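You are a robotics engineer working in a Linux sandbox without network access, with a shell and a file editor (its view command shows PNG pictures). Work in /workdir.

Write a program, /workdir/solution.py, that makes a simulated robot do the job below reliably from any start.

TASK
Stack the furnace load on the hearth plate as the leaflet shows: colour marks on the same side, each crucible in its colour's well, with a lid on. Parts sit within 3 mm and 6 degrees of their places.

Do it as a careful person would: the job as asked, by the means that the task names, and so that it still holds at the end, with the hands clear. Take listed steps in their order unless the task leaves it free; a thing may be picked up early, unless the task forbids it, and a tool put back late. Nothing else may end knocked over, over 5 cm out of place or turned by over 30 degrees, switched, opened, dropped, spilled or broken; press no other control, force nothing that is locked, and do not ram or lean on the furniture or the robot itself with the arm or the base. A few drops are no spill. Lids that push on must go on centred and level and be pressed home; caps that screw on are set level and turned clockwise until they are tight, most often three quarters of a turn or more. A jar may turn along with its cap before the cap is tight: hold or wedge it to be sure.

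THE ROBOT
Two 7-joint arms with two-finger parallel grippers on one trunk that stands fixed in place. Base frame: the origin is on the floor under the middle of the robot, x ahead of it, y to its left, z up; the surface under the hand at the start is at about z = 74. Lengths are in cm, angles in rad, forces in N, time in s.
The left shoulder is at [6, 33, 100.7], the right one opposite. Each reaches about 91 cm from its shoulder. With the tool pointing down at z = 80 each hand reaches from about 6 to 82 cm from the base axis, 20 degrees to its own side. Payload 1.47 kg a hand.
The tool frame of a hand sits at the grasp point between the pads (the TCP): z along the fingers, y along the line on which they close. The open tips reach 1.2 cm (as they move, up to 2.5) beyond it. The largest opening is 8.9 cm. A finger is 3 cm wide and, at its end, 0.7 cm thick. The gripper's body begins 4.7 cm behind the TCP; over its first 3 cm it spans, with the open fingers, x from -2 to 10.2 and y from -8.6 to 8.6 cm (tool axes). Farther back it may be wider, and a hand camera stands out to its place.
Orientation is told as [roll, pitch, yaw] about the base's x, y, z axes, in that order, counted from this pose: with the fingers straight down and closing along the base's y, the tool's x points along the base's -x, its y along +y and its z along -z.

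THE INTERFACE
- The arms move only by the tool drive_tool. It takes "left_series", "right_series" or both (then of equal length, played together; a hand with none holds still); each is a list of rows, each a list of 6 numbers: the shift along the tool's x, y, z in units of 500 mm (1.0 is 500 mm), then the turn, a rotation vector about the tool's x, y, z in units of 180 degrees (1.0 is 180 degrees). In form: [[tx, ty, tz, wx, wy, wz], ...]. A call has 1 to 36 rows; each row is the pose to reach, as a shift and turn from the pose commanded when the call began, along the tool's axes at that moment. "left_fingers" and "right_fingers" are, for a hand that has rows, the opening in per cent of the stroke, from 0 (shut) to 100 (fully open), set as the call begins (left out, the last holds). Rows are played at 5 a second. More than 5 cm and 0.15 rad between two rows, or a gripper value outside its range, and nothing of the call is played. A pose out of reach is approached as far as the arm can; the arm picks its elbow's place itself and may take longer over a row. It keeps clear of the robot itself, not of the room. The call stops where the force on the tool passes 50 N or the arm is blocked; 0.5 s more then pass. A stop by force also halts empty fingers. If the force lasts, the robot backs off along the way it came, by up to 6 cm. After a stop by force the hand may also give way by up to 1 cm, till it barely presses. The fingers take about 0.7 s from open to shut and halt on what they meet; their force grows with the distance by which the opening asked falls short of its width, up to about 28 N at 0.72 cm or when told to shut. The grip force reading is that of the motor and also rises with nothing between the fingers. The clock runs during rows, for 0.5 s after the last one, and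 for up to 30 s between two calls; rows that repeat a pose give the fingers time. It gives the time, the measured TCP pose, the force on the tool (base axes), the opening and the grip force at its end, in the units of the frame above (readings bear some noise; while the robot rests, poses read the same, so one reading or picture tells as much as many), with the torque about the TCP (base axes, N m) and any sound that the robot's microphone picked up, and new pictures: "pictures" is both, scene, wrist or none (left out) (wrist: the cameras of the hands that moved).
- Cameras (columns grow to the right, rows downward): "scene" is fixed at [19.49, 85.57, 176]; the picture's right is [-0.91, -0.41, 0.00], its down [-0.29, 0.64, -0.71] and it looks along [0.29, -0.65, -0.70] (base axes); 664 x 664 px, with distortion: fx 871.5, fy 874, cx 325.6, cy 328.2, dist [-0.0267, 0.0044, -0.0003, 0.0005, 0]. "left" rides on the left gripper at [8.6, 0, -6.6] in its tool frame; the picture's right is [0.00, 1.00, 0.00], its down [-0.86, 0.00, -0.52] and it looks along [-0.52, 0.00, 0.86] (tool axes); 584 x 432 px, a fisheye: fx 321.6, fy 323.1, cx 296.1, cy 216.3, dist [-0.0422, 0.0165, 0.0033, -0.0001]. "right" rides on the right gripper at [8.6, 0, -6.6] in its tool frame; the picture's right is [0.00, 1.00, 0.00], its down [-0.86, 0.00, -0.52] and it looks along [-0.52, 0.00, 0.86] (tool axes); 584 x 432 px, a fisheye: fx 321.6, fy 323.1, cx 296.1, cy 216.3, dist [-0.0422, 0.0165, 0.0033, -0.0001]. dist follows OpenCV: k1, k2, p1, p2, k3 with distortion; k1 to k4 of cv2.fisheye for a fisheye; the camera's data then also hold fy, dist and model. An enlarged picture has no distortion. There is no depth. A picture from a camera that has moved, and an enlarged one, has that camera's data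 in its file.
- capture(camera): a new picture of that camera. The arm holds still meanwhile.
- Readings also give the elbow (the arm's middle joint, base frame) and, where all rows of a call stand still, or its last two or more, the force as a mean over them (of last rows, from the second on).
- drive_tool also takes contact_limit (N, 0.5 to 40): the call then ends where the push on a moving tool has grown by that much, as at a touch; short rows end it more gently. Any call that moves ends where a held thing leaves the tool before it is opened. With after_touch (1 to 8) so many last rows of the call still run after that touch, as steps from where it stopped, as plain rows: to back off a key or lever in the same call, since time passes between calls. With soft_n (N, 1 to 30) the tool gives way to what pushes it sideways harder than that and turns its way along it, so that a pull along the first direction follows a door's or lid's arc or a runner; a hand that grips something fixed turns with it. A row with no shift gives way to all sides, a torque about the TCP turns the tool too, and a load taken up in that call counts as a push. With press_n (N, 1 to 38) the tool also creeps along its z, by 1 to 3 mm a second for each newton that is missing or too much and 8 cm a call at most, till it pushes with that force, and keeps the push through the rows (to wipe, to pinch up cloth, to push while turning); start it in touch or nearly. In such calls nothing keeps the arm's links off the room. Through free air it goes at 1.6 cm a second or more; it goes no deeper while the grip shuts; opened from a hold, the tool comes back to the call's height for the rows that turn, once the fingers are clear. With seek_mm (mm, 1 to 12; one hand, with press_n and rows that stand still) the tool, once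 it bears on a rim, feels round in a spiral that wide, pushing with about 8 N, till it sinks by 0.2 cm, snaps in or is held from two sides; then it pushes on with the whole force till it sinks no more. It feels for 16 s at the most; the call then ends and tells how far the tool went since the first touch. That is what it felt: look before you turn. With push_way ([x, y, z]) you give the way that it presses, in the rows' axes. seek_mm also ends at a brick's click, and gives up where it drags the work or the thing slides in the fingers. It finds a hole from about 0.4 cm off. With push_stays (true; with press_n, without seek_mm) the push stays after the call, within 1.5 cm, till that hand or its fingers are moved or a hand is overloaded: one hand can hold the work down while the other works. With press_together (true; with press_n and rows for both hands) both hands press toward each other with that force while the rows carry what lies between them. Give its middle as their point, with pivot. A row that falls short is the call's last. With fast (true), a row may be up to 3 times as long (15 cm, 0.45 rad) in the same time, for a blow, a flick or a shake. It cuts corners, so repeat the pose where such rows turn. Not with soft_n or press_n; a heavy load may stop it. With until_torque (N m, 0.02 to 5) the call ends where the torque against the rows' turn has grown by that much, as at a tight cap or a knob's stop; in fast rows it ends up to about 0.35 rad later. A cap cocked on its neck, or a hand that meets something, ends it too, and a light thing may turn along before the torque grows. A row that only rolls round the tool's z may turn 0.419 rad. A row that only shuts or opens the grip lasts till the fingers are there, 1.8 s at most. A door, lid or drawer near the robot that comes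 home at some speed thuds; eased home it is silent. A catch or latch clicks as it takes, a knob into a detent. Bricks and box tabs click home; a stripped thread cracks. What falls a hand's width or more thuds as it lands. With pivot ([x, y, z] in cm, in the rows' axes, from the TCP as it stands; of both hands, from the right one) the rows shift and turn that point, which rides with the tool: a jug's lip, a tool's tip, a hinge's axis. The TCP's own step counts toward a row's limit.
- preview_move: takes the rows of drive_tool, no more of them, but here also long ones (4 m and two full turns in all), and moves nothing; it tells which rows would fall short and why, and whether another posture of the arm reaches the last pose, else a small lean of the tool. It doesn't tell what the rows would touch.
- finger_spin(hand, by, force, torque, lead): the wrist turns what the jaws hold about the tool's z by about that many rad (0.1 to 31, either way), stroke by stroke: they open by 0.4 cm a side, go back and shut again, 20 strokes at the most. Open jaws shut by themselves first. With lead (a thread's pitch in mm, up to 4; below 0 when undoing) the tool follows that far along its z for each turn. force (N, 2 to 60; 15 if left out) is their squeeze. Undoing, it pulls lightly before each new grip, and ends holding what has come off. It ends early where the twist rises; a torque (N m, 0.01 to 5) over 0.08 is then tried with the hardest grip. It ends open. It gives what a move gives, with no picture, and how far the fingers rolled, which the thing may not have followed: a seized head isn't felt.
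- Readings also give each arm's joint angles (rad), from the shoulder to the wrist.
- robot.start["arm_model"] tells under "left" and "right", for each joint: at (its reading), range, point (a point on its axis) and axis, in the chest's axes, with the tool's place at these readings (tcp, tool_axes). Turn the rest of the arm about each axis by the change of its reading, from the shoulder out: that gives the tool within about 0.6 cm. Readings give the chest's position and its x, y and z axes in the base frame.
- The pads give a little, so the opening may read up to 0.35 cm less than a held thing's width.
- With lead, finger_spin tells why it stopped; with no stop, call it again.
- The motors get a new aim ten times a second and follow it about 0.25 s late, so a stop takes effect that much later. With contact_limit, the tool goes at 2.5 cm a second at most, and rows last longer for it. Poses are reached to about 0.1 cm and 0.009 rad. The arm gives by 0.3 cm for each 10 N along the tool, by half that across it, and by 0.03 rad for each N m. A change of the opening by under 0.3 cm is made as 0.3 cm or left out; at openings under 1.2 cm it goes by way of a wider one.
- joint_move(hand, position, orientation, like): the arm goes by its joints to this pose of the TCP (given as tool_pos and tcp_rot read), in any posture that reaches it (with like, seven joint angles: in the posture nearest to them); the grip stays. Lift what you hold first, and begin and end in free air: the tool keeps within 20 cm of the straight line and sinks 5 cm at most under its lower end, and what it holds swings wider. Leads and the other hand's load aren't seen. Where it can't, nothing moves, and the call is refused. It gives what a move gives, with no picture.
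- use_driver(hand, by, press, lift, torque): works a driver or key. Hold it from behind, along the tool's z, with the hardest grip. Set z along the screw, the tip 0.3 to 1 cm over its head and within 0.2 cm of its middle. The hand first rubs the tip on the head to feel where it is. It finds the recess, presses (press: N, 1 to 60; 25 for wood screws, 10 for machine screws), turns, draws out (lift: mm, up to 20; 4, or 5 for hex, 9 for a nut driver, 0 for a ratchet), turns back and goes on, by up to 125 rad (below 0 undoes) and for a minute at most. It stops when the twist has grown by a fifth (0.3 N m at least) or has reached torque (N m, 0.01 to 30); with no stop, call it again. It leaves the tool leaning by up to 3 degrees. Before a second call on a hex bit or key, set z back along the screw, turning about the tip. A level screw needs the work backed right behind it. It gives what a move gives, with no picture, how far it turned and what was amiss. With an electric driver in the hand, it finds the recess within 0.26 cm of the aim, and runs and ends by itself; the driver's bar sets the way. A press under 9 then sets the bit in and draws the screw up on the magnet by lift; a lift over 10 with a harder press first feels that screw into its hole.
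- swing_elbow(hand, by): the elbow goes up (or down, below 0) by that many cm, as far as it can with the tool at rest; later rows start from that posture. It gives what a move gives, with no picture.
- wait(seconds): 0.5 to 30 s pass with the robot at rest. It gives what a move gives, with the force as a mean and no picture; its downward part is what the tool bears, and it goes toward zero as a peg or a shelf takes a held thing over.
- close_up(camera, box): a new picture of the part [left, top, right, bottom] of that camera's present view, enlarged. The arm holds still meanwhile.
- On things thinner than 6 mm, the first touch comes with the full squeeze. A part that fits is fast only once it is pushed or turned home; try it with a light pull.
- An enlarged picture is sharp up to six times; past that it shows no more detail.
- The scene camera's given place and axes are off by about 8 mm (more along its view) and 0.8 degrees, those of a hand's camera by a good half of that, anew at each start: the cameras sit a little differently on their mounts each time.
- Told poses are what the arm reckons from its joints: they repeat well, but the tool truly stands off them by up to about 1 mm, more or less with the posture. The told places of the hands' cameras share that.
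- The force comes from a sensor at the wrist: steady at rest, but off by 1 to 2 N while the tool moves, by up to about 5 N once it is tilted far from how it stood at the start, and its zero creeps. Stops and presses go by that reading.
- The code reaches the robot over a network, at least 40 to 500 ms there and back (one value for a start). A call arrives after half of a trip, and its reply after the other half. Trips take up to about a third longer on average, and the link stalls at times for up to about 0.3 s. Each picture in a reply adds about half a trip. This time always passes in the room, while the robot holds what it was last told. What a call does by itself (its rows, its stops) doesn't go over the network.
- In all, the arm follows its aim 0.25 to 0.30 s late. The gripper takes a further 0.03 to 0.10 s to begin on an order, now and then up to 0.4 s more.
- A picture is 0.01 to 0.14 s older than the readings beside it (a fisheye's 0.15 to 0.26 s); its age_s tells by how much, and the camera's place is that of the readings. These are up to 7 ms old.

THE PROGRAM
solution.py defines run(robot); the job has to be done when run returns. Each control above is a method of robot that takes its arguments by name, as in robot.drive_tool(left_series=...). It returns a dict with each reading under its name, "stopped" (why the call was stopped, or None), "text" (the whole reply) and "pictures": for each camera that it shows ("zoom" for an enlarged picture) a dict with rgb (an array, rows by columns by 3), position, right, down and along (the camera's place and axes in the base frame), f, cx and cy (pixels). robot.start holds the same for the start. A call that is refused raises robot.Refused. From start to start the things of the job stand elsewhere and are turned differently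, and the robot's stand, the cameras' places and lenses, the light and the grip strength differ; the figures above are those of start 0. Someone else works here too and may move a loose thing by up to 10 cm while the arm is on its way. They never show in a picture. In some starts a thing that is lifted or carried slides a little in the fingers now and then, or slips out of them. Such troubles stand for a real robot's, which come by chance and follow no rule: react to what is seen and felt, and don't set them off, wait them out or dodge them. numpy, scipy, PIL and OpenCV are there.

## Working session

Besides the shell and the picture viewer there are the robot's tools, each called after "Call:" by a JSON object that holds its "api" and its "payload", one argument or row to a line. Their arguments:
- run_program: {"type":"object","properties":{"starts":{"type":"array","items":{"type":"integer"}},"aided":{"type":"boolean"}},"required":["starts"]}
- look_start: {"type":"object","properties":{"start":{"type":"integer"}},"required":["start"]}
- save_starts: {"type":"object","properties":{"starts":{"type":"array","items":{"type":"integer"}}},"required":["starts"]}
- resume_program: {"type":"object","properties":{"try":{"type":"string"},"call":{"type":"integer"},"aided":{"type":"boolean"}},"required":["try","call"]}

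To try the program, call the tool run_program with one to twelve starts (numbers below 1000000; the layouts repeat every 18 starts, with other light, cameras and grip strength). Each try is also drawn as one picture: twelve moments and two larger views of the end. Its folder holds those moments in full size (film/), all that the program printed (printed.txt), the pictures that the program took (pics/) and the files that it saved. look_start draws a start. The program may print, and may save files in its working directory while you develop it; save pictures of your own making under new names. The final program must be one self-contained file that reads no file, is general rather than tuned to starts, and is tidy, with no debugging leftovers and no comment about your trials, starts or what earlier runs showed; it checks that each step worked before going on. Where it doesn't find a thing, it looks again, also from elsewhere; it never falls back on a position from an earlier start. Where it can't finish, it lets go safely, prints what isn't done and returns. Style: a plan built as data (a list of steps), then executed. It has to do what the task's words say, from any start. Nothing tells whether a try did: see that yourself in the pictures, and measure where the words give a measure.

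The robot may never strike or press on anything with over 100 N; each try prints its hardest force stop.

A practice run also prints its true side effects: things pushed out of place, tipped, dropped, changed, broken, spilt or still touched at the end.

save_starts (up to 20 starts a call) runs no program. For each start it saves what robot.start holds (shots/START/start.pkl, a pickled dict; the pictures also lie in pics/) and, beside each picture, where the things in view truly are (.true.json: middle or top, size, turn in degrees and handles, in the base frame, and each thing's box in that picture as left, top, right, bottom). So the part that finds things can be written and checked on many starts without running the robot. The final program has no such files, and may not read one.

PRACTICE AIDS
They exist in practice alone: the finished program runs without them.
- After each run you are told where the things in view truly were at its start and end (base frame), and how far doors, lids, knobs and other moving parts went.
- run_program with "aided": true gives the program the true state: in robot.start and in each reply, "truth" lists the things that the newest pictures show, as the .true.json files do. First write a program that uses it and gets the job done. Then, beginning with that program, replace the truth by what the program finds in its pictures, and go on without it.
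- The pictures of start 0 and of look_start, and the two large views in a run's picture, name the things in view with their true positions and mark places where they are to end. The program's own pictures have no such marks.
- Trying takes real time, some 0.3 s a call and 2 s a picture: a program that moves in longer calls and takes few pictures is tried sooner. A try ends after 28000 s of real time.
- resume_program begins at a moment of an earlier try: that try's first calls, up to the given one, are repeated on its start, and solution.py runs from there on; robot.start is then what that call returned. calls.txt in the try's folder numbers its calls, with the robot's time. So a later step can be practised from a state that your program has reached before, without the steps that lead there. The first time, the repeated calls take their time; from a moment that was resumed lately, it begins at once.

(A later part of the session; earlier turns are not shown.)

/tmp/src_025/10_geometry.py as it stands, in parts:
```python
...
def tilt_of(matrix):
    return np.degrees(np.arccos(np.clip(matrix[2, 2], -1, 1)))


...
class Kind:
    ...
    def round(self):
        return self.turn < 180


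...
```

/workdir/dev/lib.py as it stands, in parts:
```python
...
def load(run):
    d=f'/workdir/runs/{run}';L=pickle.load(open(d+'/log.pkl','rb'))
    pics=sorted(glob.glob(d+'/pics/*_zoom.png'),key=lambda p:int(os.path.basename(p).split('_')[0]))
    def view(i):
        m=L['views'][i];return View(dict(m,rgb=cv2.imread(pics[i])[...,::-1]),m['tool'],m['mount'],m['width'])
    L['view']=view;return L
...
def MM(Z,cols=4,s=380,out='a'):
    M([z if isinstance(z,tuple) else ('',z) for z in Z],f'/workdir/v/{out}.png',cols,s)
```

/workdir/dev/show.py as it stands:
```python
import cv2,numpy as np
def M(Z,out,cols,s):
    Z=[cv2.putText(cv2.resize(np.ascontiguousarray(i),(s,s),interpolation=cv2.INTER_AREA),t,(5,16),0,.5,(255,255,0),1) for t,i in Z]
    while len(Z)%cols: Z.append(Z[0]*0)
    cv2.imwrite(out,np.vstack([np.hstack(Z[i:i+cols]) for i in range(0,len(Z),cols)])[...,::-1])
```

```bash
cd /workdir && cat > /tmp/q.py <<'E'
import pickle,sys,numpy as np
np.set_printoptions(precision=1,suppress=True,linewidth=200)
def show(run,a,b,h):
    L=pickle.load(open(f'runs/{run}/log.pkl','rb'))
    for i in range(a-1,b):
        n,k,r=L['calls'][i]
        if n=='close_up': continue
        print(i+1,n,r[h+'_tool_pos'],np.degrees(r[h+'_tcp_rot']),np.degrees(r[h+'_joint angles']).round(),r[h+'_elbow'],(r['stopped'] or '')[:60], ' '.join(l for l in r['text'].split('\n') if not l.startswith(('time', 'left_', 'right_', 'chest', 'stopped', 'stops so far')))[:150])
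show(sys.argv[1],int(sys.argv[2]),int(sys.argv[3]),sys.argv[4])
E
python /tmp/q.py 026_start9 276 287 right; grep -n '' runs/026_start16/out.txt | grep -vE 'measure|grip|SITS|sight_base|SHORT' | cut -c1-200 | sed -n '38,200p'
```

```text
276 drive_tool [46.11, -11.8, 86.95] [  -0.2   -0.3 -158.1] [-20.   7.  48. 129.  -7.  47.  11.] [13.92, -31.71, 129.4]  right joints allow a turn about the tool's z of: [2.793, -3.84]
277 drive_tool [56.68, -39.64, 87.25] [  0.1 -28.1  92. ] [-40.  23.  25. 108.  20.  62.  61.] [19.4, -41.38, 125.91]  right joints allow a turn about the tool's z of: [2.094, -5.061]
279 drive_tool [56.62, -39.47, 78.26] [  0.1 -28.1  91.6] [-37.  32.  23. 111.  19.  51.  58.] [22.7, -43.29, 123.1]  right joints allow a turn about the tool's z of: [2.269, -4.887]
281 drive_tool [56.65, -39.47, 77.64] [  0.1 -28.1  92.1] [-37.  33.  22. 111.  19.  50.  57.] [23.11, -43.39, 122.81]  right joints allow a turn about the tool's z of: [2.269, -4.887]
282 drive_tool [56.65, -39.48, 77.65] [  0.1 -28.1  91.9] [-37.  33.  22. 111.  19.  50.  57.] [23.0, -43.4, 122.81]  right joints allow a turn about the tool's z of: [2.269, -4.887]
283 drive_tool [56.61, -39.49, 87.77] [  0.1 -28.   91.9] [-40.  22.  25. 108.  20.  63.  61.] [19.21, -41.1, 126.11]  right joints allow a turn about the tool's z of: [2.094, -5.061]
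284 drive_tool [49.58, -30.57, 89.21] [  0.3  17.9 149.3] [-25. -10.  31. 144. -12.  30.  47.] [6.7, -30.3, 130.29]  right joints allow a turn about the tool's z of: [3.142, -4.014]
285 drive_tool [44.75, -24.49, 88.57] [   0.5   48.9 -170.9] [-24. -12.  39. 175.  -2. -34.  10.] [5.3, -29.09, 130.18] stopped in row 12 (right hand): the arm was blocked (arm nea right joints allow a turn about the tool's z of: [3.142, 0.0]
286 drive_tool [44.51, -24.16, 88.57] [   0.2   50.  -169.5] [-25. -11.  38. 176.  -3. -38.  10.] [6.01, -29.49, 130.32] stopped in row 3 (right hand): the arm was blocked (arm near right joints allow a turn about the tool's z of: [2.967, 0.0]
287 drive_tool [44.54, -24.08, 88.65] [   0.1   50.4 -169.3] [-25. -10.  38. 176.  -3. -38.   9.] [6.19, -29.5, 130.31] stopped in row 2 (right hand): the arm was blocked (arm near right joints allow a turn about the tool's z of: [2.967, 0.0]
38: 138.2   c48 left {'contact_limit': 4} [73.51, 30.6, 82.06] w 4.88 F [-0.3, 0.2, 0.3]  
41: 140.2   c50 left {'contact_limit': 4} [73.56, 30.55, 81.38] w 4.88 F [-0.4, 0.3, 0.3]  
42: 142.0   c51 left {'left_fingers': 0.0} [73.56, 30.55, 81.39] w 3.81 F [-0.4, 0.3, 0.2]  
43: 145.8 !! INJECT drop first prop [74.58 34.34 86.14|0.1 -16.4 15.4]
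44: 147.5   c54 left {'left_fingers': 67.41573033707864} [72.74, 32.52, 92.38] w 6.0 F [-0.1, -0.2, -0.1]  heard: thud
45: 149.3   c55 left {'left_fingers': 0.0} [72.74, 32.52, 92.38] w 0.0 F [-0.2, -0.3, -0.1]  
46: 151.3   v16 refresh gone new prop(73.0,33.1,t90)
47: 151.3 !! put injected
48: 151.3 == SURVEY
49: 180.0   plate [56.79 -4.55 76.18|-88.7 0.0 0.0]
50: 180.0 == STEP first prop
51: 180.0   grasp right True [71.00 -37.39 74.64|94.1 -0.0 -0.0] tool [ 4. -0.  0.] w 1.6 cost 3.3
52: 199.7   c65 right {'contact_limit': 4} [70.91, -37.42, 82.11] w 2.64 F [0.0, 0.0, 0.1]  
55: 201.7   c67 right {'contact_limit': 4} [70.97, -37.42, 81.52] w 2.64 F [0.1, -0.2, -0.1]  
56: 203.3   c68 right {'right_fingers': 0.0} [70.96, -37.43, 81.49] w 1.6 F [0.2, -0.1, -0.1]  
59: 213.8   c72 right {'contact_limit': 4} [56.64, 7.08, 84.05] w 1.6 F [0.1, 0.1, -1.1]  
62: 218.1   c75 right {'contact_limit': 4} [56.6, 7.07, 82.31] w 1.6 F [-0.1, 0.2, 0.4] TOUCH 
64: 219.6   c76 right {'right_fingers': 26.966292134831463} [56.6, 7.06, 82.31] w 2.45 F [0.1, 0.2, -0.1]  
66: 221.1 == STEP second prop
67: 221.1   grasp left False [72.99 33.11 75.34|175.0 90.0 -3.9] tool [ -1. -60.   0.] w 3.8 cost 117.1
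68: 230.0   grasp left True [63.34 28.84 74.54|0.2 2.9 -4.4] tool [30.  5. -2.] w 2.7 cost 3.4
69: 245.4   c85 left {'contact_limit': 4} [63.54, 29.14, 79.45] w 3.76 F [0.1, 0.6, 0.3]  
72: 247.3   c87 left {'contact_limit': 4} [63.5, 29.13, 78.77] w 3.76 F [-0.1, 0.1, 0.1]  
73: 248.9   c88 left {'left_fingers': 0.0} [63.49, 29.13, 78.75] w 2.72 F [0.1, 0.2, 0.1]  
74: 248.9 !! set aside
75: 259.5   c91 left {'contact_limit': 4} [44.78, -4.73, 79.3] w 2.72 F [0.2, 0.4, -0.2]  
76: 261.9   c92 left {'contact_limit': 4} [44.84, -4.81, 78.34] w 2.72 F [0.1, 0.4, 0.5] TOUCH 
77: 263.5   c93 left {'left_fingers': 39.55056179775281} [44.83, -4.81, 78.33] w 3.55 F [0.1, 0.3, 0.0]  
78: 264.9 !! choose no hand can reach the part
79: 264.9 !! put no hand can reach the part
80: 264.9 == STEP second prop
81: 334.3   v27 refresh gone new prop(73.1,33.2,t90)
82: 334.3 !! choose no hand can reach the part
83: 334.3 !! put no hand can reach the part
84: 334.3 == STEP second prop
85: 394.8   unwind left [  1.  14. -36. 100.   9.  69.  -7.]
86: 396.4    -> [-29.  12.  -1. 100.   1.  69.  -1.] [51.92 60.04 98.18|29.9 0.1 -0.2]
87: 469.7   v31 refresh gone new prop(73.1,33.2,t89)
88: 469.7 !! choose no hand can reach the part
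89: 469.7 !! put no hand can reach the part
90: 469.7 == STEP second prop
91: 602.4   v35 refresh gone new prop(73.1,33.2,t90)
92: 602.4 !! choose no hand can reach the part
93: 602.4 !! put no hand can reach the part
94: 602.4 == STEP second prop
95: 664.1   v37 refresh gone new prop(85.1,-22.2,t76)
96: 664.1   grasp right False [85.10 -22.16 77.15|98.6 -5.0 -76.3] tool [  3. -46.   7.] w 1.6 cost 101.6
97: 704.7   c132 right {'contact_limit': 4} [78.48, -23.37, 81.48] w 2.69 F [-0.1, -0.9, 0.1] TOUCH 
98: 704.7 !! put the fingers met something on the way down
99: 704.7 == STEP second prop
100: 704.7   grasp right False [85.10 -22.16 77.15|98.6 -5.0 -76.3] tool [  3. -46.   7.] w 1.6 cost 106.6
101: 719.5   c137 right {'contact_limit': 4} [78.57, -23.35, 81.07] w 2.69 F [-0.2, -0.6, 0.4] TOUCH 
102: 719.5 !! put the fingers met something on the way down
103: 719.5 !! LOST second prop
104: 719.5 == STEP red crucible
105: 719.5   grasp left True [73.65 24.24 74.25|-0.2 0.0 0.0] tool [-0.  0.  0.] w 2.7 cost 2.1
106: 740.5   c144 left {'contact_limit': 4} [73.31, 24.26, 79.28] w 3.81 F [-0.6, 0.3, 0.0]  
109: 742.4   c146 left {'contact_limit': 4} [73.31, 24.26, 78.72] w 3.81 F [-0.8, 0.3, 0.1]  
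110: 744.0   c147 left {'left_fingers': 0.0} [73.32, 24.27, 78.74] w 2.64 F [-0.8, 0.3, 0.3]  
111: 747.8 !! INJECT drop red crucible [74.04 27.26 85.91|-2.4 -14.4 16.2]
112: 749.6   c150 left {'left_fingers': 67.41573033707864} [72.95, 26.11, 89.77] w 5.97 F [-0.6, -0.1, -0.3]  heard: thud
113: 751.4   c151 left {'left_fingers': 0.0} [72.95, 26.11, 89.77] w 0.0 F [-0.6, -0.2, -0.3]  
114: 753.6   v42 refresh gone new red(73.3,26.3,t0)
115: 753.6 !! put injected
116: 753.6 == SURVEY
118: 767.4   plate [56.84 -4.50 76.18|-88.7 0.0 0.0]
119: 767.4 == STEP red crucible
120: 767.4   grasp left True [73.30 26.34 74.57|0.5 0.0 0.0] tool [1. 0. 0.] w 2.7 cost 2.2
121: 772.9   v45 refresh gone ring(64.9,37.1,t0) new ring(64.6,37.2,t0)
122: 783.1   c162 left {'contact_limit': 4} [73.31, 26.38, 79.46] w 3.76 F [-0.5, 0.3, -0.2]  
125: 784.9   c164 left {'contact_limit': 4} [73.3, 26.38, 78.73] w 3.76 F [-0.3, 0.4, -0.1]  
126: 786.8   c165 left {'left_fingers': 0.0} [73.31, 26.38, 78.77] w 2.64 F [-0.2, 0.2, -0.1]  
129: 796.7   c169 left {'contact_limit': 4} [56.76, 2.71, 81.29] w 2.64 F [-0.2, 0.6, -0.5]  
132: 800.8   c172 left {'contact_limit': 4} [56.77, 2.63, 79.86] w 2.64 F [-0.5, 0.5, 0.0] TOUCH 
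134: 802.4   c173 left {'left_fingers': 38.65168539325843} [56.77, 2.63, 79.87] w 3.43 F [-0.6, 0.5, -0.1]  
136: 803.7 == STEP green crucible
137: 803.7   grasp left True [58.79 30.78 74.59|0.5 -0.0 -0.0] tool [ 0. -0. -0.] w 2.7 cost 2.3
138: 817.6   c180 left {'contact_limit': 4} [58.85, 30.83, 79.47] w 3.76 F [-0.3, 0.5, -0.2]  
141: 819.4   c182 left {'contact_limit': 4} [58.75, 30.79, 78.73] w 3.76 F [-0.1, 0.5, -0.2]  
142: 821.0   c183 left {'left_fingers': 0.0} [58.8, 30.82, 78.77] w 2.72 F [-0.1, 0.6, -0.1]  
143: 824.7 !! INJECT drop green crucible [58.99 27.80 85.92|1.1 -16.3 -15.9]
144: 826.5   c186 left {'left_fingers': 67.41573033707864} [57.78, 28.91, 89.79] w 6.0 F [-0.1, 0.8, -1.0]  heard: thud
145: 828.4   c187 left {'left_fingers': 0.0} [57.77, 28.91, 89.79] w 0.0 F [0.0, 0.9, -1.0]  
146: 830.4   v52 refresh gone lid(58.7,24.3,t0) lid(64.8,16.1,t0) new lid(65.4,16.3,t0)
147: 830.4 !! put injected
148: 830.4 == SURVEY
149: 870.3   unwind left [-94.  40.  84.  98. -40.  80.  27.]
150: 872.9    -> [-30.  12.  -0. 100.   0.  68.  -1.] [52.04 59.98 98.25|30.1 -0.1 -0.3]
153: 876.9   plate [56.80 -4.47 76.13|-88.8 0.0 0.0]
154: 876.9 == STEP green crucible
155: 881.5   v55 refresh gone new lid(60.2,22.2,t0)
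156: 913.2   c198 left {'left_fingers': 100.0} [56.03, -0.07, 95.98] w 8.87 F [-0.4, 0.7, -1.4]  
157: 946.2   v57 refresh gone lid(60.1,22.2,t0) new green(59.0,22.3,t117)
158: 946.2   grasp right False [58.96 22.32 77.06|-12.3 62.5 174.5] tool [174.  27. -12.] w 2.7 cost 45.5
159: 987.8   v58 refresh gone green(59.0,22.3,t117) new
160:1073.5   v61 refresh gone new lid(60.2,22.3,t0)
161:1110.8   v62 refresh gone lid(60.2,22.3,t0) new
162:1147.0   v63 refresh gone prop(85.0,-22.2,t76) new
163:1180.0   v64 refresh gone new lid(60.2,21.9,t0)
164:1217.8   v65 refresh gone lid(60.2,21.9,t0) new green(55.8,22.8,t68)
165:1217.8   grasp left False [55.80 22.82 76.15|-8.7 68.1 0.2] tool [-9.  8.  0.] w 2.7 cost 21.8
166:1250.6   v66 refresh gone new lid(60.0,22.0,t0)
167:1250.6   grasp left False [55.63 22.79 75.56|-8.8 68.1 0.2] tool [-9.  8.  0.] w 2.7 cost 23.3
168:1257.4   v67 refresh gone lid(54.2,16.4,t16) new lid(53.8,16.2,t6)
169:1257.4   grasp left False [55.71 22.76 75.70|-8.8 68.1 0.2] tool [-9.  8.  0.] w 2.7 cost 22.9
170:1263.6   v68 refresh gone lid(53.8,16.2,t6) new lid(53.9,16.2,t8)
171:1263.6   grasp left False [55.73 22.76 75.70|-8.8 68.1 0.2] tool [-9.  8.  0.] w 2.7 cost 22.9
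172:1269.7   v69 refresh gone lid(53.9,16.2,t8) new
173:1278.3   c235 left {'contact_limit': 4} [58.22, 22.37, 79.25] w 3.76 F [-0.3, 0.3, -0.3]  
176:1280.3   c237 left {'contact_limit': 4} [58.27, 22.37, 78.6] w 3.76 F [-0.4, 0.3, -0.2]  
177:1282.1   c238 left {'left_fingers': 0.0} [58.26, 22.37, 78.61] w 2.72 F [-0.6, 0.2, -0.3]  
178:1282.1 !! set aside
179:1293.0   c241 left {'contact_limit': 4} [43.31, -14.25, 78.69] w 2.72 F [-0.2, 0.6, -2.8]  
180:1295.3   c242 left {'contact_limit': 4} [43.38, -14.33, 77.76] w 2.72 F [0.0, 0.6, -1.9] TOUCH 
181:1296.9   c243 left {'left_fingers': 39.55056179775281} [43.31, -14.26, 77.76] w 3.49 F [-0.2, 0.8, -2.2]  
182:1298.4   grasp left True [45.06 -14.75 74.26|-13.9 -0.0 -0.1] tool [-44.  -0.  -0.] w 2.7 cost 1.3
183:1312.5   c248 left {'contact_limit': 4} [45.0, -14.75, 79.05] w 3.81 F [-0.3, -0.2, -0.7]  
186:1314.5   c250 left {'contact_limit': 4} [45.01, -14.79, 78.32] w 3.81 F [-0.4, 0.0, -0.7]  
187:1316.0   c251 left {'left_fingers': 0.0} [45.02, -14.8, 78.36] w 2.72 F [-0.1, -0.2, -0.2]  
190:1325.0   c255 left {'contact_limit': 4} [56.79, -2.11, 81.33] w 2.72 F [-0.2, 0.0, -1.3]  
193:1329.0   c258 left {'contact_limit': 4} [56.84, -2.08, 79.88] w 2.72 F [-0.3, -0.1, -0.5] TOUCH 
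195:1330.7   c259 left {'left_fingers': 39.55056179775281} [56.83, -2.07, 79.88] w 3.6 F [-0.3, 0.0, -0.9]  
197:1332.1 == STEP yellow crucible
198:1332.1   grasp right True [65.27 -37.85 74.21|0.7 0.0 0.0] tool [1. 0. 0.] w 2.7 cost 2.3
199:1354.2   c268 right {'contact_limit': 4} [65.14, -37.68, 79.47] w 3.84 F [-0.2, -0.3, 0.7]  
202:1356.1   c270 right {'contact_limit': 4} [65.16, -37.74, 78.7] w 3.84 F [-0.1, -0.5, 0.9]  
203:1357.7   c271 right {'right_fingers': 0.0} [65.15, -37.74, 78.71] w 2.72 F [0.0, -0.3, 0.9]  
204:1361.1 !! INJECT drop yellow crucible [64.86 -37.22 85.61|-1.2 4.3 11.0]
205:1362.9   c274 right {'right_fingers': 67.41573033707864} [65.17, -38.05, 89.68] w 5.97 F [-0.2, -0.6, 0.9]  
206:1364.7   c275 right {'right_fingers': 0.0} [65.17, -38.05, 89.68] w 0.0 F [-0.1, -0.3, 1.1]  
207:1367.1   v78 refresh gone new yellow(65.2,-37.0,t88)
208:1367.1 !! put injected
209:1367.1 == SURVEY
210:1404.7   unwind right [-65.  14.  39. 100. -10.  69.   6.]
211:1407.2    -> [-31.  12.   1. 100.   0.  68.  -1.] [52.04 -59.88 98.17|-29.8 0.0 0.1]
215:1411.5   plate [56.78 -4.59 76.19|-89.1 0.0 0.0]
216:1411.5 == STEP yellow crucible
217:1411.5   grasp right False [65.17 -36.97 75.88|94.7 88.0 0.0] tool [-85. -58.  -0.] w 2.7 cost 26.0
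218:1431.6   c288 right {'contact_limit': 4} [64.81, -32.67, 78.12] w 3.76 F [0.6, -1.3, 0.7]  
221:1433.5   c290 right {'contact_limit': 4} [64.81, -32.64, 77.32] w 3.76 F [0.3, -1.2, 0.8]  
222:1435.1   c291 right {'right_fingers': 0.0} [64.81, -32.64, 77.34] w 2.69 F [0.4, -1.3, 0.6]  
223:1435.1 !! set aside
224:1449.7   c295 right {'contact_limit': 4} [46.02, -14.14, 79.6] w 2.69 F [-0.2, -0.5, 0.2]  
225:1452.0   c296 right {'contact_limit': 4} [46.12, -14.13, 78.6] w 2.69 F [-0.3, -0.5, 1.0] TOUCH 
226:1453.6   c297 right {'right_fingers': 39.21348314606741} [46.12, -14.13, 78.6] w 3.49 F [-0.2, -0.4, 0.7]  
227:1455.0   grasp left True [44.97 -14.80 74.18|-148.8 -0.0 -0.1] tool [-44.   0.   0.] w 2.7 cost 1.0
228:1465.7   v83 refresh gone yellow(45.0,-14.8,t0) new
229:1478.8   v84 refresh gone orange(64.7,-30.9,t7) new
230:1544.6   v86 refresh gone new lid(54.0,16.2,t12)
231:1688.9 !! LOST yellow crucible
232:1688.9 == STEP blue crucible
233:1688.9   grasp right True [58.21 -25.18 74.20|-2.8 -0.0 -0.0] tool [12. -0. -0.] w 2.7 cost 0.9
234:1735.9   c326 right {'contact_limit': 4} [58.32, -25.36, 79.48] w 3.76 F [-0.1, -0.6, 0.7]  
237:1737.8   c328 right {'contact_limit': 4} [58.21, -25.37, 78.73] w 3.76 F [-0.2, -0.6, 0.6]  
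238:1739.4   c329 right {'right_fingers': 0.0} [58.22, -25.36, 78.75] w 2.69 F [0.2, -0.6, 0.9]  
239:1743.2 !! INJECT drop blue crucible [59.41 -26.55 85.93|-5.8 -22.5 -5.8]
240:1745.0   c332 right {'right_fingers': 67.41573033707864} [57.86, -25.95, 89.76] w 5.97 F [0.0, -0.9, 0.4]  heard: thud
241:1746.8   c333 right {'right_fingers': 0.0} [57.86, -25.95, 89.76] w 0.0 F [-0.1, -1.1, 0.3]  
242:1748.8   v93 refresh gone new blue(58.2,-26.2,t84)
243:1748.8 !! put injected
244:1748.8 == SURVEY
248:1785.9   plate [56.80 -4.60 76.18|-89.1 0.0 0.0]
249:1785.9 == STEP blue crucible
```

```bash
cd /workdir && cat dev/lib.py; grep -n '' runs/026_start16/out.txt | grep -vE 'measure|grip|SITS|sight_base|SHORT' | cut -c1-200 | sed -n '200,260p'; grep -n '' runs/026_start16/out.txt | sed -n '249,300p' | cut -c1-200
```

```text
import glob,pickle,sys,os
_src=''.join(open(f).read() for f in sorted(glob.glob('/workdir/src/[0-9]*.py')))
exec(compile(_src,'src','exec'))
from show import M
np.set_printoptions(precision=3,suppress=True,linewidth=200)
def draw(view,items,blockers=(),scale=1,img=None):
    im=view.image.clip(0,255).astype(np.uint8).copy() if img is None else img
    if scale!=1 and img is None: im=cv2.resize(im,None,fx=scale,fy=scale,interpolation=cv2.INTER_CUBIC)
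    for shape,at in items:
        P,T,_=view.outline(shape,at)
        ok=view.shows(P,blockers);P,T=P[ok],T[ok]
        if not len(P):continue
        u,n=view.lefts(P,T);o,c=view.snap(u,n,2)
        for a,b,cc in zip(u,o,c):
            col=(0,255,0) if abs(b)<1 and cc>.012 else (255,0,0)
            cv2.circle(im,tuple((((a+.5)*scale-.5)*16).round().astype(int)),16,col,-1,cv2.LINE_AA,4)
    return im
def oldviews(run):
    L=pickle.load(open(f'/workdir/runs/{run}/log.pkl','rb'));out=[];S={}
    for t,r in L:
        for h in('left','right'):
            if h+'_tool_pos' in r:
                S[h]=(rigid(r[h+'_tool_pos'],Rotation.from_euler('xyz',r[h+'_tcp_rot']).as_matrix()@np.diag([-1,1,-1])),r[h+'_gripper_width'])
        z=r['pictures'].get('zoom')
        if z is not None and z['rgb'].shape[0]==584:
            h='right' if t.startswith('right') else 'left'
            out.append((t,z,*S[h]))
    return out
_a=np.arcsin(.5172)
MOUNT0=rigid([8.63,0,-6.62],np.array([[0,1,0],[-np.cos(_a),0,-np.sin(_a)],[-np.sin(_a),0,np.cos(_a)]]).T)
def load(run):
    d=f'/workdir/runs/{run}';L=pickle.load(open(d+'/log.pkl','rb'))
    pics=sorted(glob.glob(d+'/pics/*_zoom.png'),key=lambda p:int(os.path.basename(p).split('_')[0]))
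    def view(i):
        m=L['views'][i];return View(dict(m,rgb=cv2.imread(pics[i])[...,::-1]),m['tool'],m['mount'],m['width'])
    L['view']=view;return L
KN={k.name:k for k in (PLATE,*PARTS)}
def others(f): return [Thing(KN[n],p) for n,p in f['others']]
def tool_of(r,h): return rigid(r[h+'_tool_pos'],Rotation.from_euler('xyz',r[h+'_tcp_rot']).as_matrix()*[-1,1,-1])
def crop(v,im,p,r):
    u=v.project(p);r=int(r*v.scale(p));return cv2.getRectSubPix(im,(2*r,2*r),tuple(map(float,u)))
def closeup(v,shape,at,oth=(),r=None,k=3):
    c=carry(at,shape.middle);r=int((r or shape.radius*1.25)*v.scale(c))
    im=cv2.copyMakeBorder(draw(v,[(shape,at)],oth,scale=k),*[r*k]*4,0);x,y=(v.project(c)*k).astype(int).clip(0,584*k)
    return im[y:y+2*r*k,x:x+2*r*k]
def MM(Z,cols=4,s=380,out='a'):
    M([z if isinstance(z,tuple) else ('',z) for z in Z],f'/workdir/v/{out}.png',cols,s)
249:1785.9 == STEP blue crucible
250:1785.9   grasp right False [58.24 -26.17 77.09|-125.8 82.0 -39.4] tool [ 86. -54.   9.] w 2.7 cost 24.6
251:1793.6   v96 refresh gone blue(58.2,-26.2,t84) new
252:1803.9   v97 refresh gone new blue(58.2,-26.3,t88)
253:1803.9   grasp right False [58.24 -26.26 75.85|-85.8 88.0 0.0] tool [ 94. -58.  -0.] w 2.7 cost 24.3
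254:1837.0   unwind right [-160.  -20.  122.   99.   18.   71.  -13.]
255:1840.5    -> [-31.  12.   1. 100.  -0.  69.   0.] [52.04 -59.99 98.12|-30.3 0.2 -0.2]
256:1859.3   c352 right {'contact_limit': 4} [58.45, -30.62, 78.02] w 3.81 F [-0.8, -0.8, 1.4]  
259:1861.1   c354 right {'contact_limit': 4} [58.46, -30.57, 77.31] w 3.81 F [-0.7, -1.0, 1.5]  
260:1862.7   c355 right {'right_fingers': 0.0} [58.46, -30.57, 77.34] w 2.72 F [-0.4, -0.8, 2.0]  
261:1862.7 !! set aside
262:1873.7   c359 right {'contact_limit': 4} [46.2, -14.09, 84.86] w 2.72 F [0.0, -0.8, 1.0] TOUCH 
263:1875.3   c360 right {'right_fingers': 39.55056179775281} [46.18, -14.08, 84.87] w 3.52 F [-0.3, -0.4, 0.5]  
264:1876.7   grasp left True [45.00 -14.83 80.41|-148.9 -0.0 0.2] tool [-44.  -0.  -0.] w 2.7 cost 0.9
265:1885.8   v100 refresh gone blue(45.0,-14.8,t0) new
266:1897.4   v101 refresh gone purple(58.6,-31.7,t0) new blue(40.9,-18.1,t87)
267:1897.4   grasp right False [40.95 -18.09 75.44|-141.8 86.8 -13.7] tool [ 51. -57.   1.] w 2.7 cost 21.3
268:1942.2   c372 right {'contact_limit': 4} [38.17, -21.54, 77.74] w 3.81 F [-0.4, -1.1, 1.4]  
271:1944.0   c374 right {'contact_limit': 4} [38.2, -21.52, 77.02] w 3.81 F [-0.6, -1.5, 1.3]  
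272:1945.7   c375 right {'right_fingers': 0.0} [38.18, -21.51, 77.03] w 2.69 F [-0.6, -1.2, 1.3]  
273:1945.7 !! set aside
274:1955.3   c378 right {'contact_limit': 4} [46.17, -14.07, 84.71] w 2.69 F [0.1, -0.5, 2.0] TOUCH 
275:1957.0   c379 right {'right_fingers': 39.21348314606741} [46.15, -14.08, 84.7] w 3.49 F [0.1, -0.4, 0.4]  
276:1958.4   grasp left True [44.99 -14.75 80.24|-149.3 -0.1 -0.2] tool [-44.   0.  -0.] w 2.7 cost 0.9
277:1962.8   unwind right [ 106.  -17. -130.  100.  -14.   69.    9.]
278:1966.4    -> [-30.  12.   0. 100.  -0.  68.  -1.] [52.12 -59.94 98.21|-29.6 -0.2 -0.3]
279:1971.3   v104 refresh gone blue(45.0,-14.8,t0) new
280:1984.9   v105 refresh gone new blue(38.4,-17.5,t88) orange(46.3,-6.7,t88) yellow(42.8,-12.7,t88)
281:1984.9   grasp right False [38.36 -17.53 75.44|-157.1 88.0 0.0] tool [ 23. -58.  -0.] w 2.7 cost 21.3
282:2018.6   c388 right {'right_fingers': 42.69662921348314} [34.84, -18.91, 87.21] w 3.81 F [-0.1, -1.2, 1.3]  right hand out of reach, approached as far as the arm can: row 7 (row 7: the arm would m
283:2023.7   c390 right {} [34.86, -18.91, 87.22] w 3.81 F [-0.2, -1.3, 1.1]  right hand out of reach, approached as far as the arm can: row 1 (row 1: the arm would meet the robot's body; short by 0.6
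284:2024.8   c391 right {'contact_limit': 4} [34.86, -18.91, 87.22] w 3.81 F [-0.2, -1.4, 1.2]  right hand out of reach, approached as far as the arm can: row 2 (row 2: the arm would meet the robot's 
287:2030.7   c393 right {'contact_limit': 4} [34.4, -19.27, 76.98] w 3.81 F [-0.4, -1.3, 1.1]  
288:2032.3   c394 right {'right_fingers': 0.0} [34.39, -19.26, 76.98] w 2.69 F [-0.3, -1.5, 1.0]  
289:2032.3 !! set aside
290:2033.6   c395 right {} [34.41, -19.27, 78.83] w 2.69 F [0.0, -1.2, 0.6]  right hand out of reach, approached as far as the arm can: row 1 (row 1: the arm would meet the robot's body; short by 0.8 
291:2033.6 !! set_aside the right arm fell short
292:2033.6 !! put the right arm fell short
293:2033.6 == STEP blue crucible
294:2033.6 !! set aside
295:2034.7   c396 right {} [34.4, -19.27, 78.81] w 2.69 F [-0.4, -1.4, 0.5]  right hand out of reach, approached as far as the arm can: row 1 (row 1: the arm would meet the robot's body; short by 2.9 
296:2034.7 !! set_aside the right arm fell short
297:2034.7 !! put the right arm fell short
298:2034.7 == STEP blue crucible
299:2034.7 !! set aside
300:2035.9   c397 right {} [34.4, -19.27, 78.82] w 2.69 F [-0.4, -1.3, 0.7]  right hand out of reach, approached as far as the arm can: row 1 (row 1: the arm would meet the robot's body; short by 2.9 
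301:2035.9 !! set_aside the right arm fell short
302:2035.9 !! put the right arm fell short
303:2035.9 == STEP blue crucible
304:2035.9 !! set aside
305:2037.0   c398 right {} [34.4, -19.27, 78.82] w 2.69 F [-0.2, -1.4, 0.6]  right hand out of reach, approached as far as the arm can: row 1 (row 1: the arm would meet the robot's body; short by 2.9 
306:2037.0 !! set_aside the right arm fell short
307:2037.0 !! put the right arm fell short
308:2037.0 == STEP blue crucible
309:2037.0 !! set aside
310:2038.1   c399 right {} [34.4, -19.27, 78.82] w 2.69 F [-0.1, -1.4, 0.8]  right hand out of reach, approached as far as the arm can: row 1 (row 1: the arm would meet the robot's body; short by 2.9 
311:2038.1 !! set_aside the right arm fell short
312:2038.1 !! put the right arm fell short
313:2038.1 !! LOST blue crucible
314:2039.2   c400 right {} [34.4, -19.27, 78.82] w 2.69 F [-0.3, -1.3, 0.7]  right hand out of reach, approached as far as the arm can: row 1 (row 1: the arm would meet the robot's body; short by 2.9 
315:2039.2 cpu 2234.337716656
249:1785.9 == STEP blue crucible
250:1785.9   grasp right False [58.24 -26.17 77.09|-125.8 82.0 -39.4] tool [ 86. -54.   9.] w 2.7 cost 24.6
251:1793.6   v96 refresh gone blue(58.2,-26.2,t84) new
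252:1803.9   v97 refresh gone new blue(58.2,-26.3,t88)
253:1803.9   grasp right False [58.24 -26.26 75.85|-85.8 88.0 0.0] tool [ 94. -58.  -0.] w 2.7 cost 24.3
254:1837.0   unwind right [-160.  -20.  122.   99.   18.   71.  -13.]
255:1840.5    -> [-31.  12.   1. 100.  -0.  69.   0.] [52.04 -59.99 98.12|-30.3 0.2 -0.2]
256:1859.3   c352 right {'contact_limit': 4} [58.45, -30.62, 78.02] w 3.81 F [-0.8, -0.8, 1.4]  
257:1859.3     v99 measure crucible [58.19 -26.19 75.80|-86.0 88.0 -0.0] d [-0.01  0.03 -0.04] tool [0.44 0.07 4.94] s0.97 sh1.00
258:1859.3     v99 measure crucible [58.19 -26.18 75.77|-86.0 88.0 -0.0] d [-0.02 -0.07  0.33] tool [0.42 0.07 4.96] s0.99 sh1.00
259:1861.1   c354 right {'contact_limit': 4} [58.46, -30.57, 77.31] w 3.81 F [-0.7, -1.0, 1.5]  
260:1862.7   c355 right {'right_fingers': 0.0} [58.46, -30.57, 77.34] w 2.72 F [-0.4, -0.8, 2.0]  
261:1862.7 !! set aside
262:1873.7   c359 right {'contact_limit': 4} [46.2, -14.09, 84.86] w 2.72 F [0.0, -0.8, 1.0] TOUCH 
263:1875.3   c360 right {'right_fingers': 39.55056179775281} [46.18, -14.08, 84.87] w 3.52 F [-0.3, -0.4, 0.5]  
264:1876.7   grasp left True [45.00 -14.83 80.41|-148.9 -0.0 0.2] tool [-44.  -0.  -0.] w 2.7 cost 0.9
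265:1885.8   v100 refresh gone blue(45.0,-14.8,t0) new
266:1897.4   v101 refresh gone purple(58.6,-31.7,t0) new blue(40.9,-18.1,t87)
267:1897.4   grasp right False [40.95 -18.09 75.44|-141.8 86.8 -13.7] tool [ 51. -57.   1.] w 2.7 cost 21.3
268:1942.2   c372 right {'contact_limit': 4} [38.17, -21.54, 77.74] w 3.81 F [-0.4, -1.1, 1.4]  
269:1942.2     v103 measure crucible [40.94 -18.06 75.34|-141.5 86.8 -13.7] d [ 0.13  0.04 -0.5 ] tool [0.43 0.13 5.03] s0.99 sh1.00
270:1942.2     v103 measure crucible [40.94 -18.06 75.30|-141.6 86.8 -13.7] d [ 0.07 -0.02 -0.14] tool [0.41 0.13 5.06] s0.97 sh1.00
271:1944.0   c374 right {'contact_limit': 4} [38.2, -21.52, 77.02] w 3.81 F [-0.6, -1.5, 1.3]  
272:1945.7   c375 right {'right_fingers': 0.0} [38.18, -21.51, 77.03] w 2.69 F [-0.6, -1.2, 1.3]  
273:1945.7 !! set aside
274:1955.3   c378 right {'contact_limit': 4} [46.17, -14.07, 84.71] w 2.69 F [0.1, -0.5, 2.0] TOUCH 
275:1957.0   c379 right {'right_fingers': 39.21348314606741} [46.15, -14.08, 84.7] w 3.49 F [0.1, -0.4, 0.4]  
276:1958.4   grasp left True [44.99 -14.75 80.24|-149.3 -0.1 -0.2] tool [-44.   0.  -0.] w 2.7 cost 0.9
277:1962.8   unwind right [ 106.  -17. -130.  100.  -14.   69.    9.]
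278:1966.4    -> [-30.  12.   0. 100.  -0.  68.  -1.] [52.12 -59.94 98.21|-29.6 -0.2 -0.3]
279:1971.3   v104 refresh gone blue(45.0,-14.8,t0) new
280:1984.9   v105 refresh gone new blue(38.4,-17.5,t88) orange(46.3,-6.7,t88) yellow(42.8,-12.7,t88)
281:1984.9   grasp right False [38.36 -17.53 75.44|-157.1 88.0 0.0] tool [ 23. -58.  -0.] w 2.7 cost 21.3
282:2018.6   c388 right {'right_fingers': 42.69662921348314} [34.84, -18.91, 87.21] w 3.81 F [-0.1, -1.2, 1.3]  right hand out of reach, approached as far as the arm can: row 7 (row 7: the arm would m
283:2023.7   c390 right {} [34.86, -18.91, 87.22] w 3.81 F [-0.2, -1.3, 1.1]  right hand out of reach, approached as far as the arm can: row 1 (row 1: the arm would meet the robot's body; short by 0.6
284:2024.8   c391 right {'contact_limit': 4} [34.86, -18.91, 87.22] w 3.81 F [-0.2, -1.4, 1.2]  right hand out of reach, approached as far as the arm can: row 2 (row 2: the arm would meet the robot's 
285:2024.8     v107 measure crucible [38.41 -17.53 75.53|-157.2 88.0 -0.0] d [ 0.04  0.02 -0.31] tool [-7.58  0.03  9.68] s0.84 sh1.00
286:2024.8     v107 measure crucible [38.42 -17.53 75.41|-157.2 88.0 -0.0] d [ 0.01  0.02 -0.03] tool [-7.67  0.03  9.76] s0.89 sh1.00
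287:2030.7   c393 right {'contact_limit': 4} [34.4, -19.27, 76.98] w 3.81 F [-0.4, -1.3, 1.1]  
288:2032.3   c394 right {'right_fingers': 0.0} [34.39, -19.26, 76.98] w 2.69 F [-0.3, -1.5, 1.0]  
289:2032.3 !! set aside
290:2033.6   c395 right {} [34.41, -19.27, 78.83] w 2.69 F [0.0, -1.2, 0.6]  right hand out of reach, approached as far as the arm can: row 1 (row 1: the arm would meet the robot's body; short by 0.8 
291:2033.6 !! set_aside the right arm fell short
292:2033.6 !! put the right arm fell short
293:2033.6 == STEP blue crucible
294:2033.6 !! set aside
295:2034.7   c396 right {} [34.4, -19.27, 78.81] w 2.69 F [-0.4, -1.4, 0.5]  right hand out of reach, approached as far as the arm can: row 1 (row 1: the arm would meet the robot's body; short by 2.9 
296:2034.7 !! set_aside the right arm fell short
297:2034.7 !! put the right arm fell short
298:2034.7 == STEP blue crucible
299:2034.7 !! set aside
300:2035.9   c397 right {} [34.4, -19.27, 78.82] w 2.69 F [-0.4, -1.3, 0.7]  right hand out of reach, approached as far as the arm can: row 1 (row 1: the arm would meet the robot's body; short by 2.9 
```

```bash
cd /workdir && cat > /tmp/a.py <<'E'
import sys; sys.path.insert(0,'dev')
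from lib import *
L=load('026_start16')
Z=[]
for i in (82,83,84,99,100,101,104,105):
    v=L['view'](i); Z.append((f'v{i}',v.image.clip(0,255).astype(np.uint8)))
MM(Z,4,480)
for f in L['fits']:
    if f['view'] in (83,84) and f['kind']=='crucible': print(f['view'],f['who'][:3],f['pose'][:3,3],round(tilt_of(f['pose'])),round(f['support'],2),round(f['share'],2))
E
python /tmp/a.py | head -60
```

```text
83 ['measure', 'recognise', 'refresh'] [44.862 -4.993 74.369] 0 0.99 0.85
83 ['measure', 'recognise', 'refresh'] [44.804 -4.838 74.2  ] 0 1.0 0.86
83 ['measure', 'recognise', 'refresh'] [ 44.977 -14.971  74.528] 0 0.55 1.0
83 ['measure', 'recognise', 'refresh'] [ 44.86  -14.876  74.156] 0 0.58 1.0
83 ['measure', 'recognise', 'refresh'] [ 44.875 -14.887  74.249] 1 0.6 1.0
83 ['measure', 'recognise', 'refresh'] [ 44.858 -14.871  74.186] 0 0.6 1.0
83 ['measure', 'recognise', 'refresh'] [ 44.865 -14.877  74.21 ] 0 0.58 1.0
83 ['measure', 'recognise', 'refresh'] [ 44.855 -14.87   74.181] 0 0.58 1.0
83 ['measure', 'recognise', 'refresh'] [ 44.87  -14.883  74.227] 0 0.58 1.0
83 ['measure', 'recognise', 'refresh'] [ 44.563 -14.512  74.337] 19 0.57 1.0
83 ['measure', 'recognise', 'discover'] [ 44.971 -14.967  74.509] 0 0.53 1.0
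83 ['measure', 'recognise', 'discover'] [ 44.863 -14.877  74.164] 0 0.62 1.0
83 ['measure', 'recognise', 'discover'] [ 44.91  -14.916  74.382] 1 0.6 1.0
83 ['measure', 'recognise', 'discover'] [ 44.851 -14.863  74.16 ] 0 0.6 1.0
83 ['measure', 'recognise', 'discover'] [ 44.721 -14.818  74.072] 4 0.46 1.0
83 ['measure', 'recognise', 'discover'] [ 44.852 -14.862  74.157] 0 0.61 1.0
83 ['measure', 'recognise', 'discover'] [ 44.85  -14.859  74.152] 0 0.56 1.0
83 ['measure', 'recognise', 'discover'] [ 44.851 -14.864  74.16 ] 0 0.6 1.0
83 ['measure', 'recognise', 'discover'] [43.919 -3.    74.572] 0 0.11 0.32
83 ['measure', 'recognise', 'discover'] [43.988 -2.929 74.165] 0 0.03 0.26
84 ['measure', 'recognise', 'refresh'] [ 58.296 -25.296  74.604] 0 0.96 1.0
84 ['measure', 'recognise', 'refresh'] [ 58.458 -25.434  74.235] 0 0.97 1.0
84 ['measure', 'recognise', 'refresh'] [ 64.823 -31.455  74.583] 0 0.1 1.0
84 ['measure', 'recognise', 'refresh'] [ 65.086 -31.674  74.183] 0 0.13 1.0
84 ['measure', 'recognise', 'refresh'] [ 58.659 -31.698  74.605] 0 0.95 1.0
84 ['measure', 'recognise', 'refresh'] [ 58.824 -31.913  74.24 ] 0 0.95 1.0
84 ['measure', 'recognise', 'refresh'] [44.799 -4.925 74.537] 0 0.82 1.0
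84 ['measure', 'recognise', 'refresh'] [44.795 -4.814 74.184] 0 0.84 1.0
84 ['measure', 'recognise', 'refresh'] [44.803 -4.834 74.171] 1 0.86 1.0
84 ['measure', 'recognise', 'refresh'] [44.807 -4.828 74.156] 1 0.87 1.0
84 ['measure', 'recognise', 'refresh'] [44.691 -4.237 74.145] 10 0.78 1.0
84 ['measure', 'recognise', 'refresh'] [44.809 -4.832 74.151] 1 0.86 1.0
84 ['measure', 'recognise', 'refresh'] [44.818 -4.827 74.159] 1 0.87 1.0
84 ['measure', 'recognise', 'refresh'] [44.796 -4.829 74.153] 1 0.86 1.0
84 ['measure', 'recognise', 'discover'] [ 69.355 -24.004  74.577] 0 0.43 1.0
84 ['measure', 'recognise', 'discover'] [ 69.693 -24.125  74.184] 0 0.39 1.0
84 ['measure', 'recognise', 'discover'] [ 70.105 -24.187  74.541] 12 0.45 1.0
84 ['measure', 'recognise', 'discover'] [ 70.011 -24.152  74.654] 12 0.45 1.0
84 ['measure', 'recognise', 'discover'] [ 69.478 -24.271  74.583] 7 0.4 1.0
84 ['measure', 'recognise', 'discover'] [ 70.03  -24.153  74.681] 13 0.45 1.0
84 ['measure', 'recognise', 'discover'] [ 69.728 -23.739  74.667] 12 0.39 1.0
84 ['measure', 'recognise', 'discover'] [ 69.855 -24.748  74.76 ] 19 0.49 1.0
84 ['measure', 'recognise', 'discover'] [ 58.276 -36.925  74.59 ] 0 0.35 1.0
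84 ['measure', 'recognise', 'discover'] [ 58.435 -37.247  74.184] 0 0.38 1.0
84 ['measure', 'recognise', 'discover'] [ 58.544 -37.524  74.558] 11 0.45 1.0
84 ['measure', 'recognise', 'discover'] [ 58.682 -37.686  74.258] 10 0.43 0.98
84 ['measure', 'recognise', 'discover'] [ 58.204 -37.339  74.257] 11 0.43 1.0
84 ['measure', 'recognise', 'discover'] [ 59.022 -37.415  74.315] 13 0.43 1.0
84 ['measure', 'recognise', 'discover'] [ 58.543 -36.99   74.234] 9 0.42 1.0
84 ['measure', 'recognise', 'discover'] [ 58.72  -37.76   74.258] 12 0.42 0.99
84 ['measure', 'recognise', 'discover'] [ 63.466 -24.349  74.579] 0 0.47 1.0
84 ['measure', 'recognise', 'discover'] [ 63.703 -24.479  74.18 ] 0 0.48 1.0
84 ['measure', 'recognise', 'discover'] [ 63.792 -24.553  74.5  ] 5 0.52 1.0
84 ['measure', 'recognise', 'discover'] [ 63.965 -24.641  74.202] 5 0.53 1.0
84 ['measure', 'recognise', 'discover'] [ 63.201 -24.638  74.224] 11 0.49 1.0
84 ['measure', 'recognise', 'discover'] [ 64.597 -24.795  74.457] 28 0.62 1.0
84 ['measure', 'recognise', 'discover'] [ 64.019 -24.249  74.176] 7 0.5 1.0
84 ['measure', 'recognise', 'discover'] [ 63.852 -25.2    74.255] 16 0.55 1.0
84 ['measure', 'recognise', 'discover'] [ 46.416 -14.05   74.577] 0 0.45 1.0
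84 ['measure', 'recognise', 'discover'] [ 46.463 -14.077  74.179] 0 0.42 1.0Traceback (most recent call last):
  File "/tmp/a.py", line 9, in <module>
    if f['view'] in (83,84) and f['kind']=='crucible': print(f['view'],f['who'][:3],f['pose'][:3,3],round(tilt_of(f['pose'])),round(f['support'],2),round(f['share'],2))
                                                       ~~~~~^^^^^^^^^^^^^^^^^^^^^^^^^^^^^^^^^^^^^^^^^^^^^^^^^^^^^^^^^^^^^^^^^^^^^^^^^^^^^^^^^^^^^^^^^^^^^^^^^^^^^^^^^^^^
BrokenPipeError: [Errno 32] Broken pipe
```

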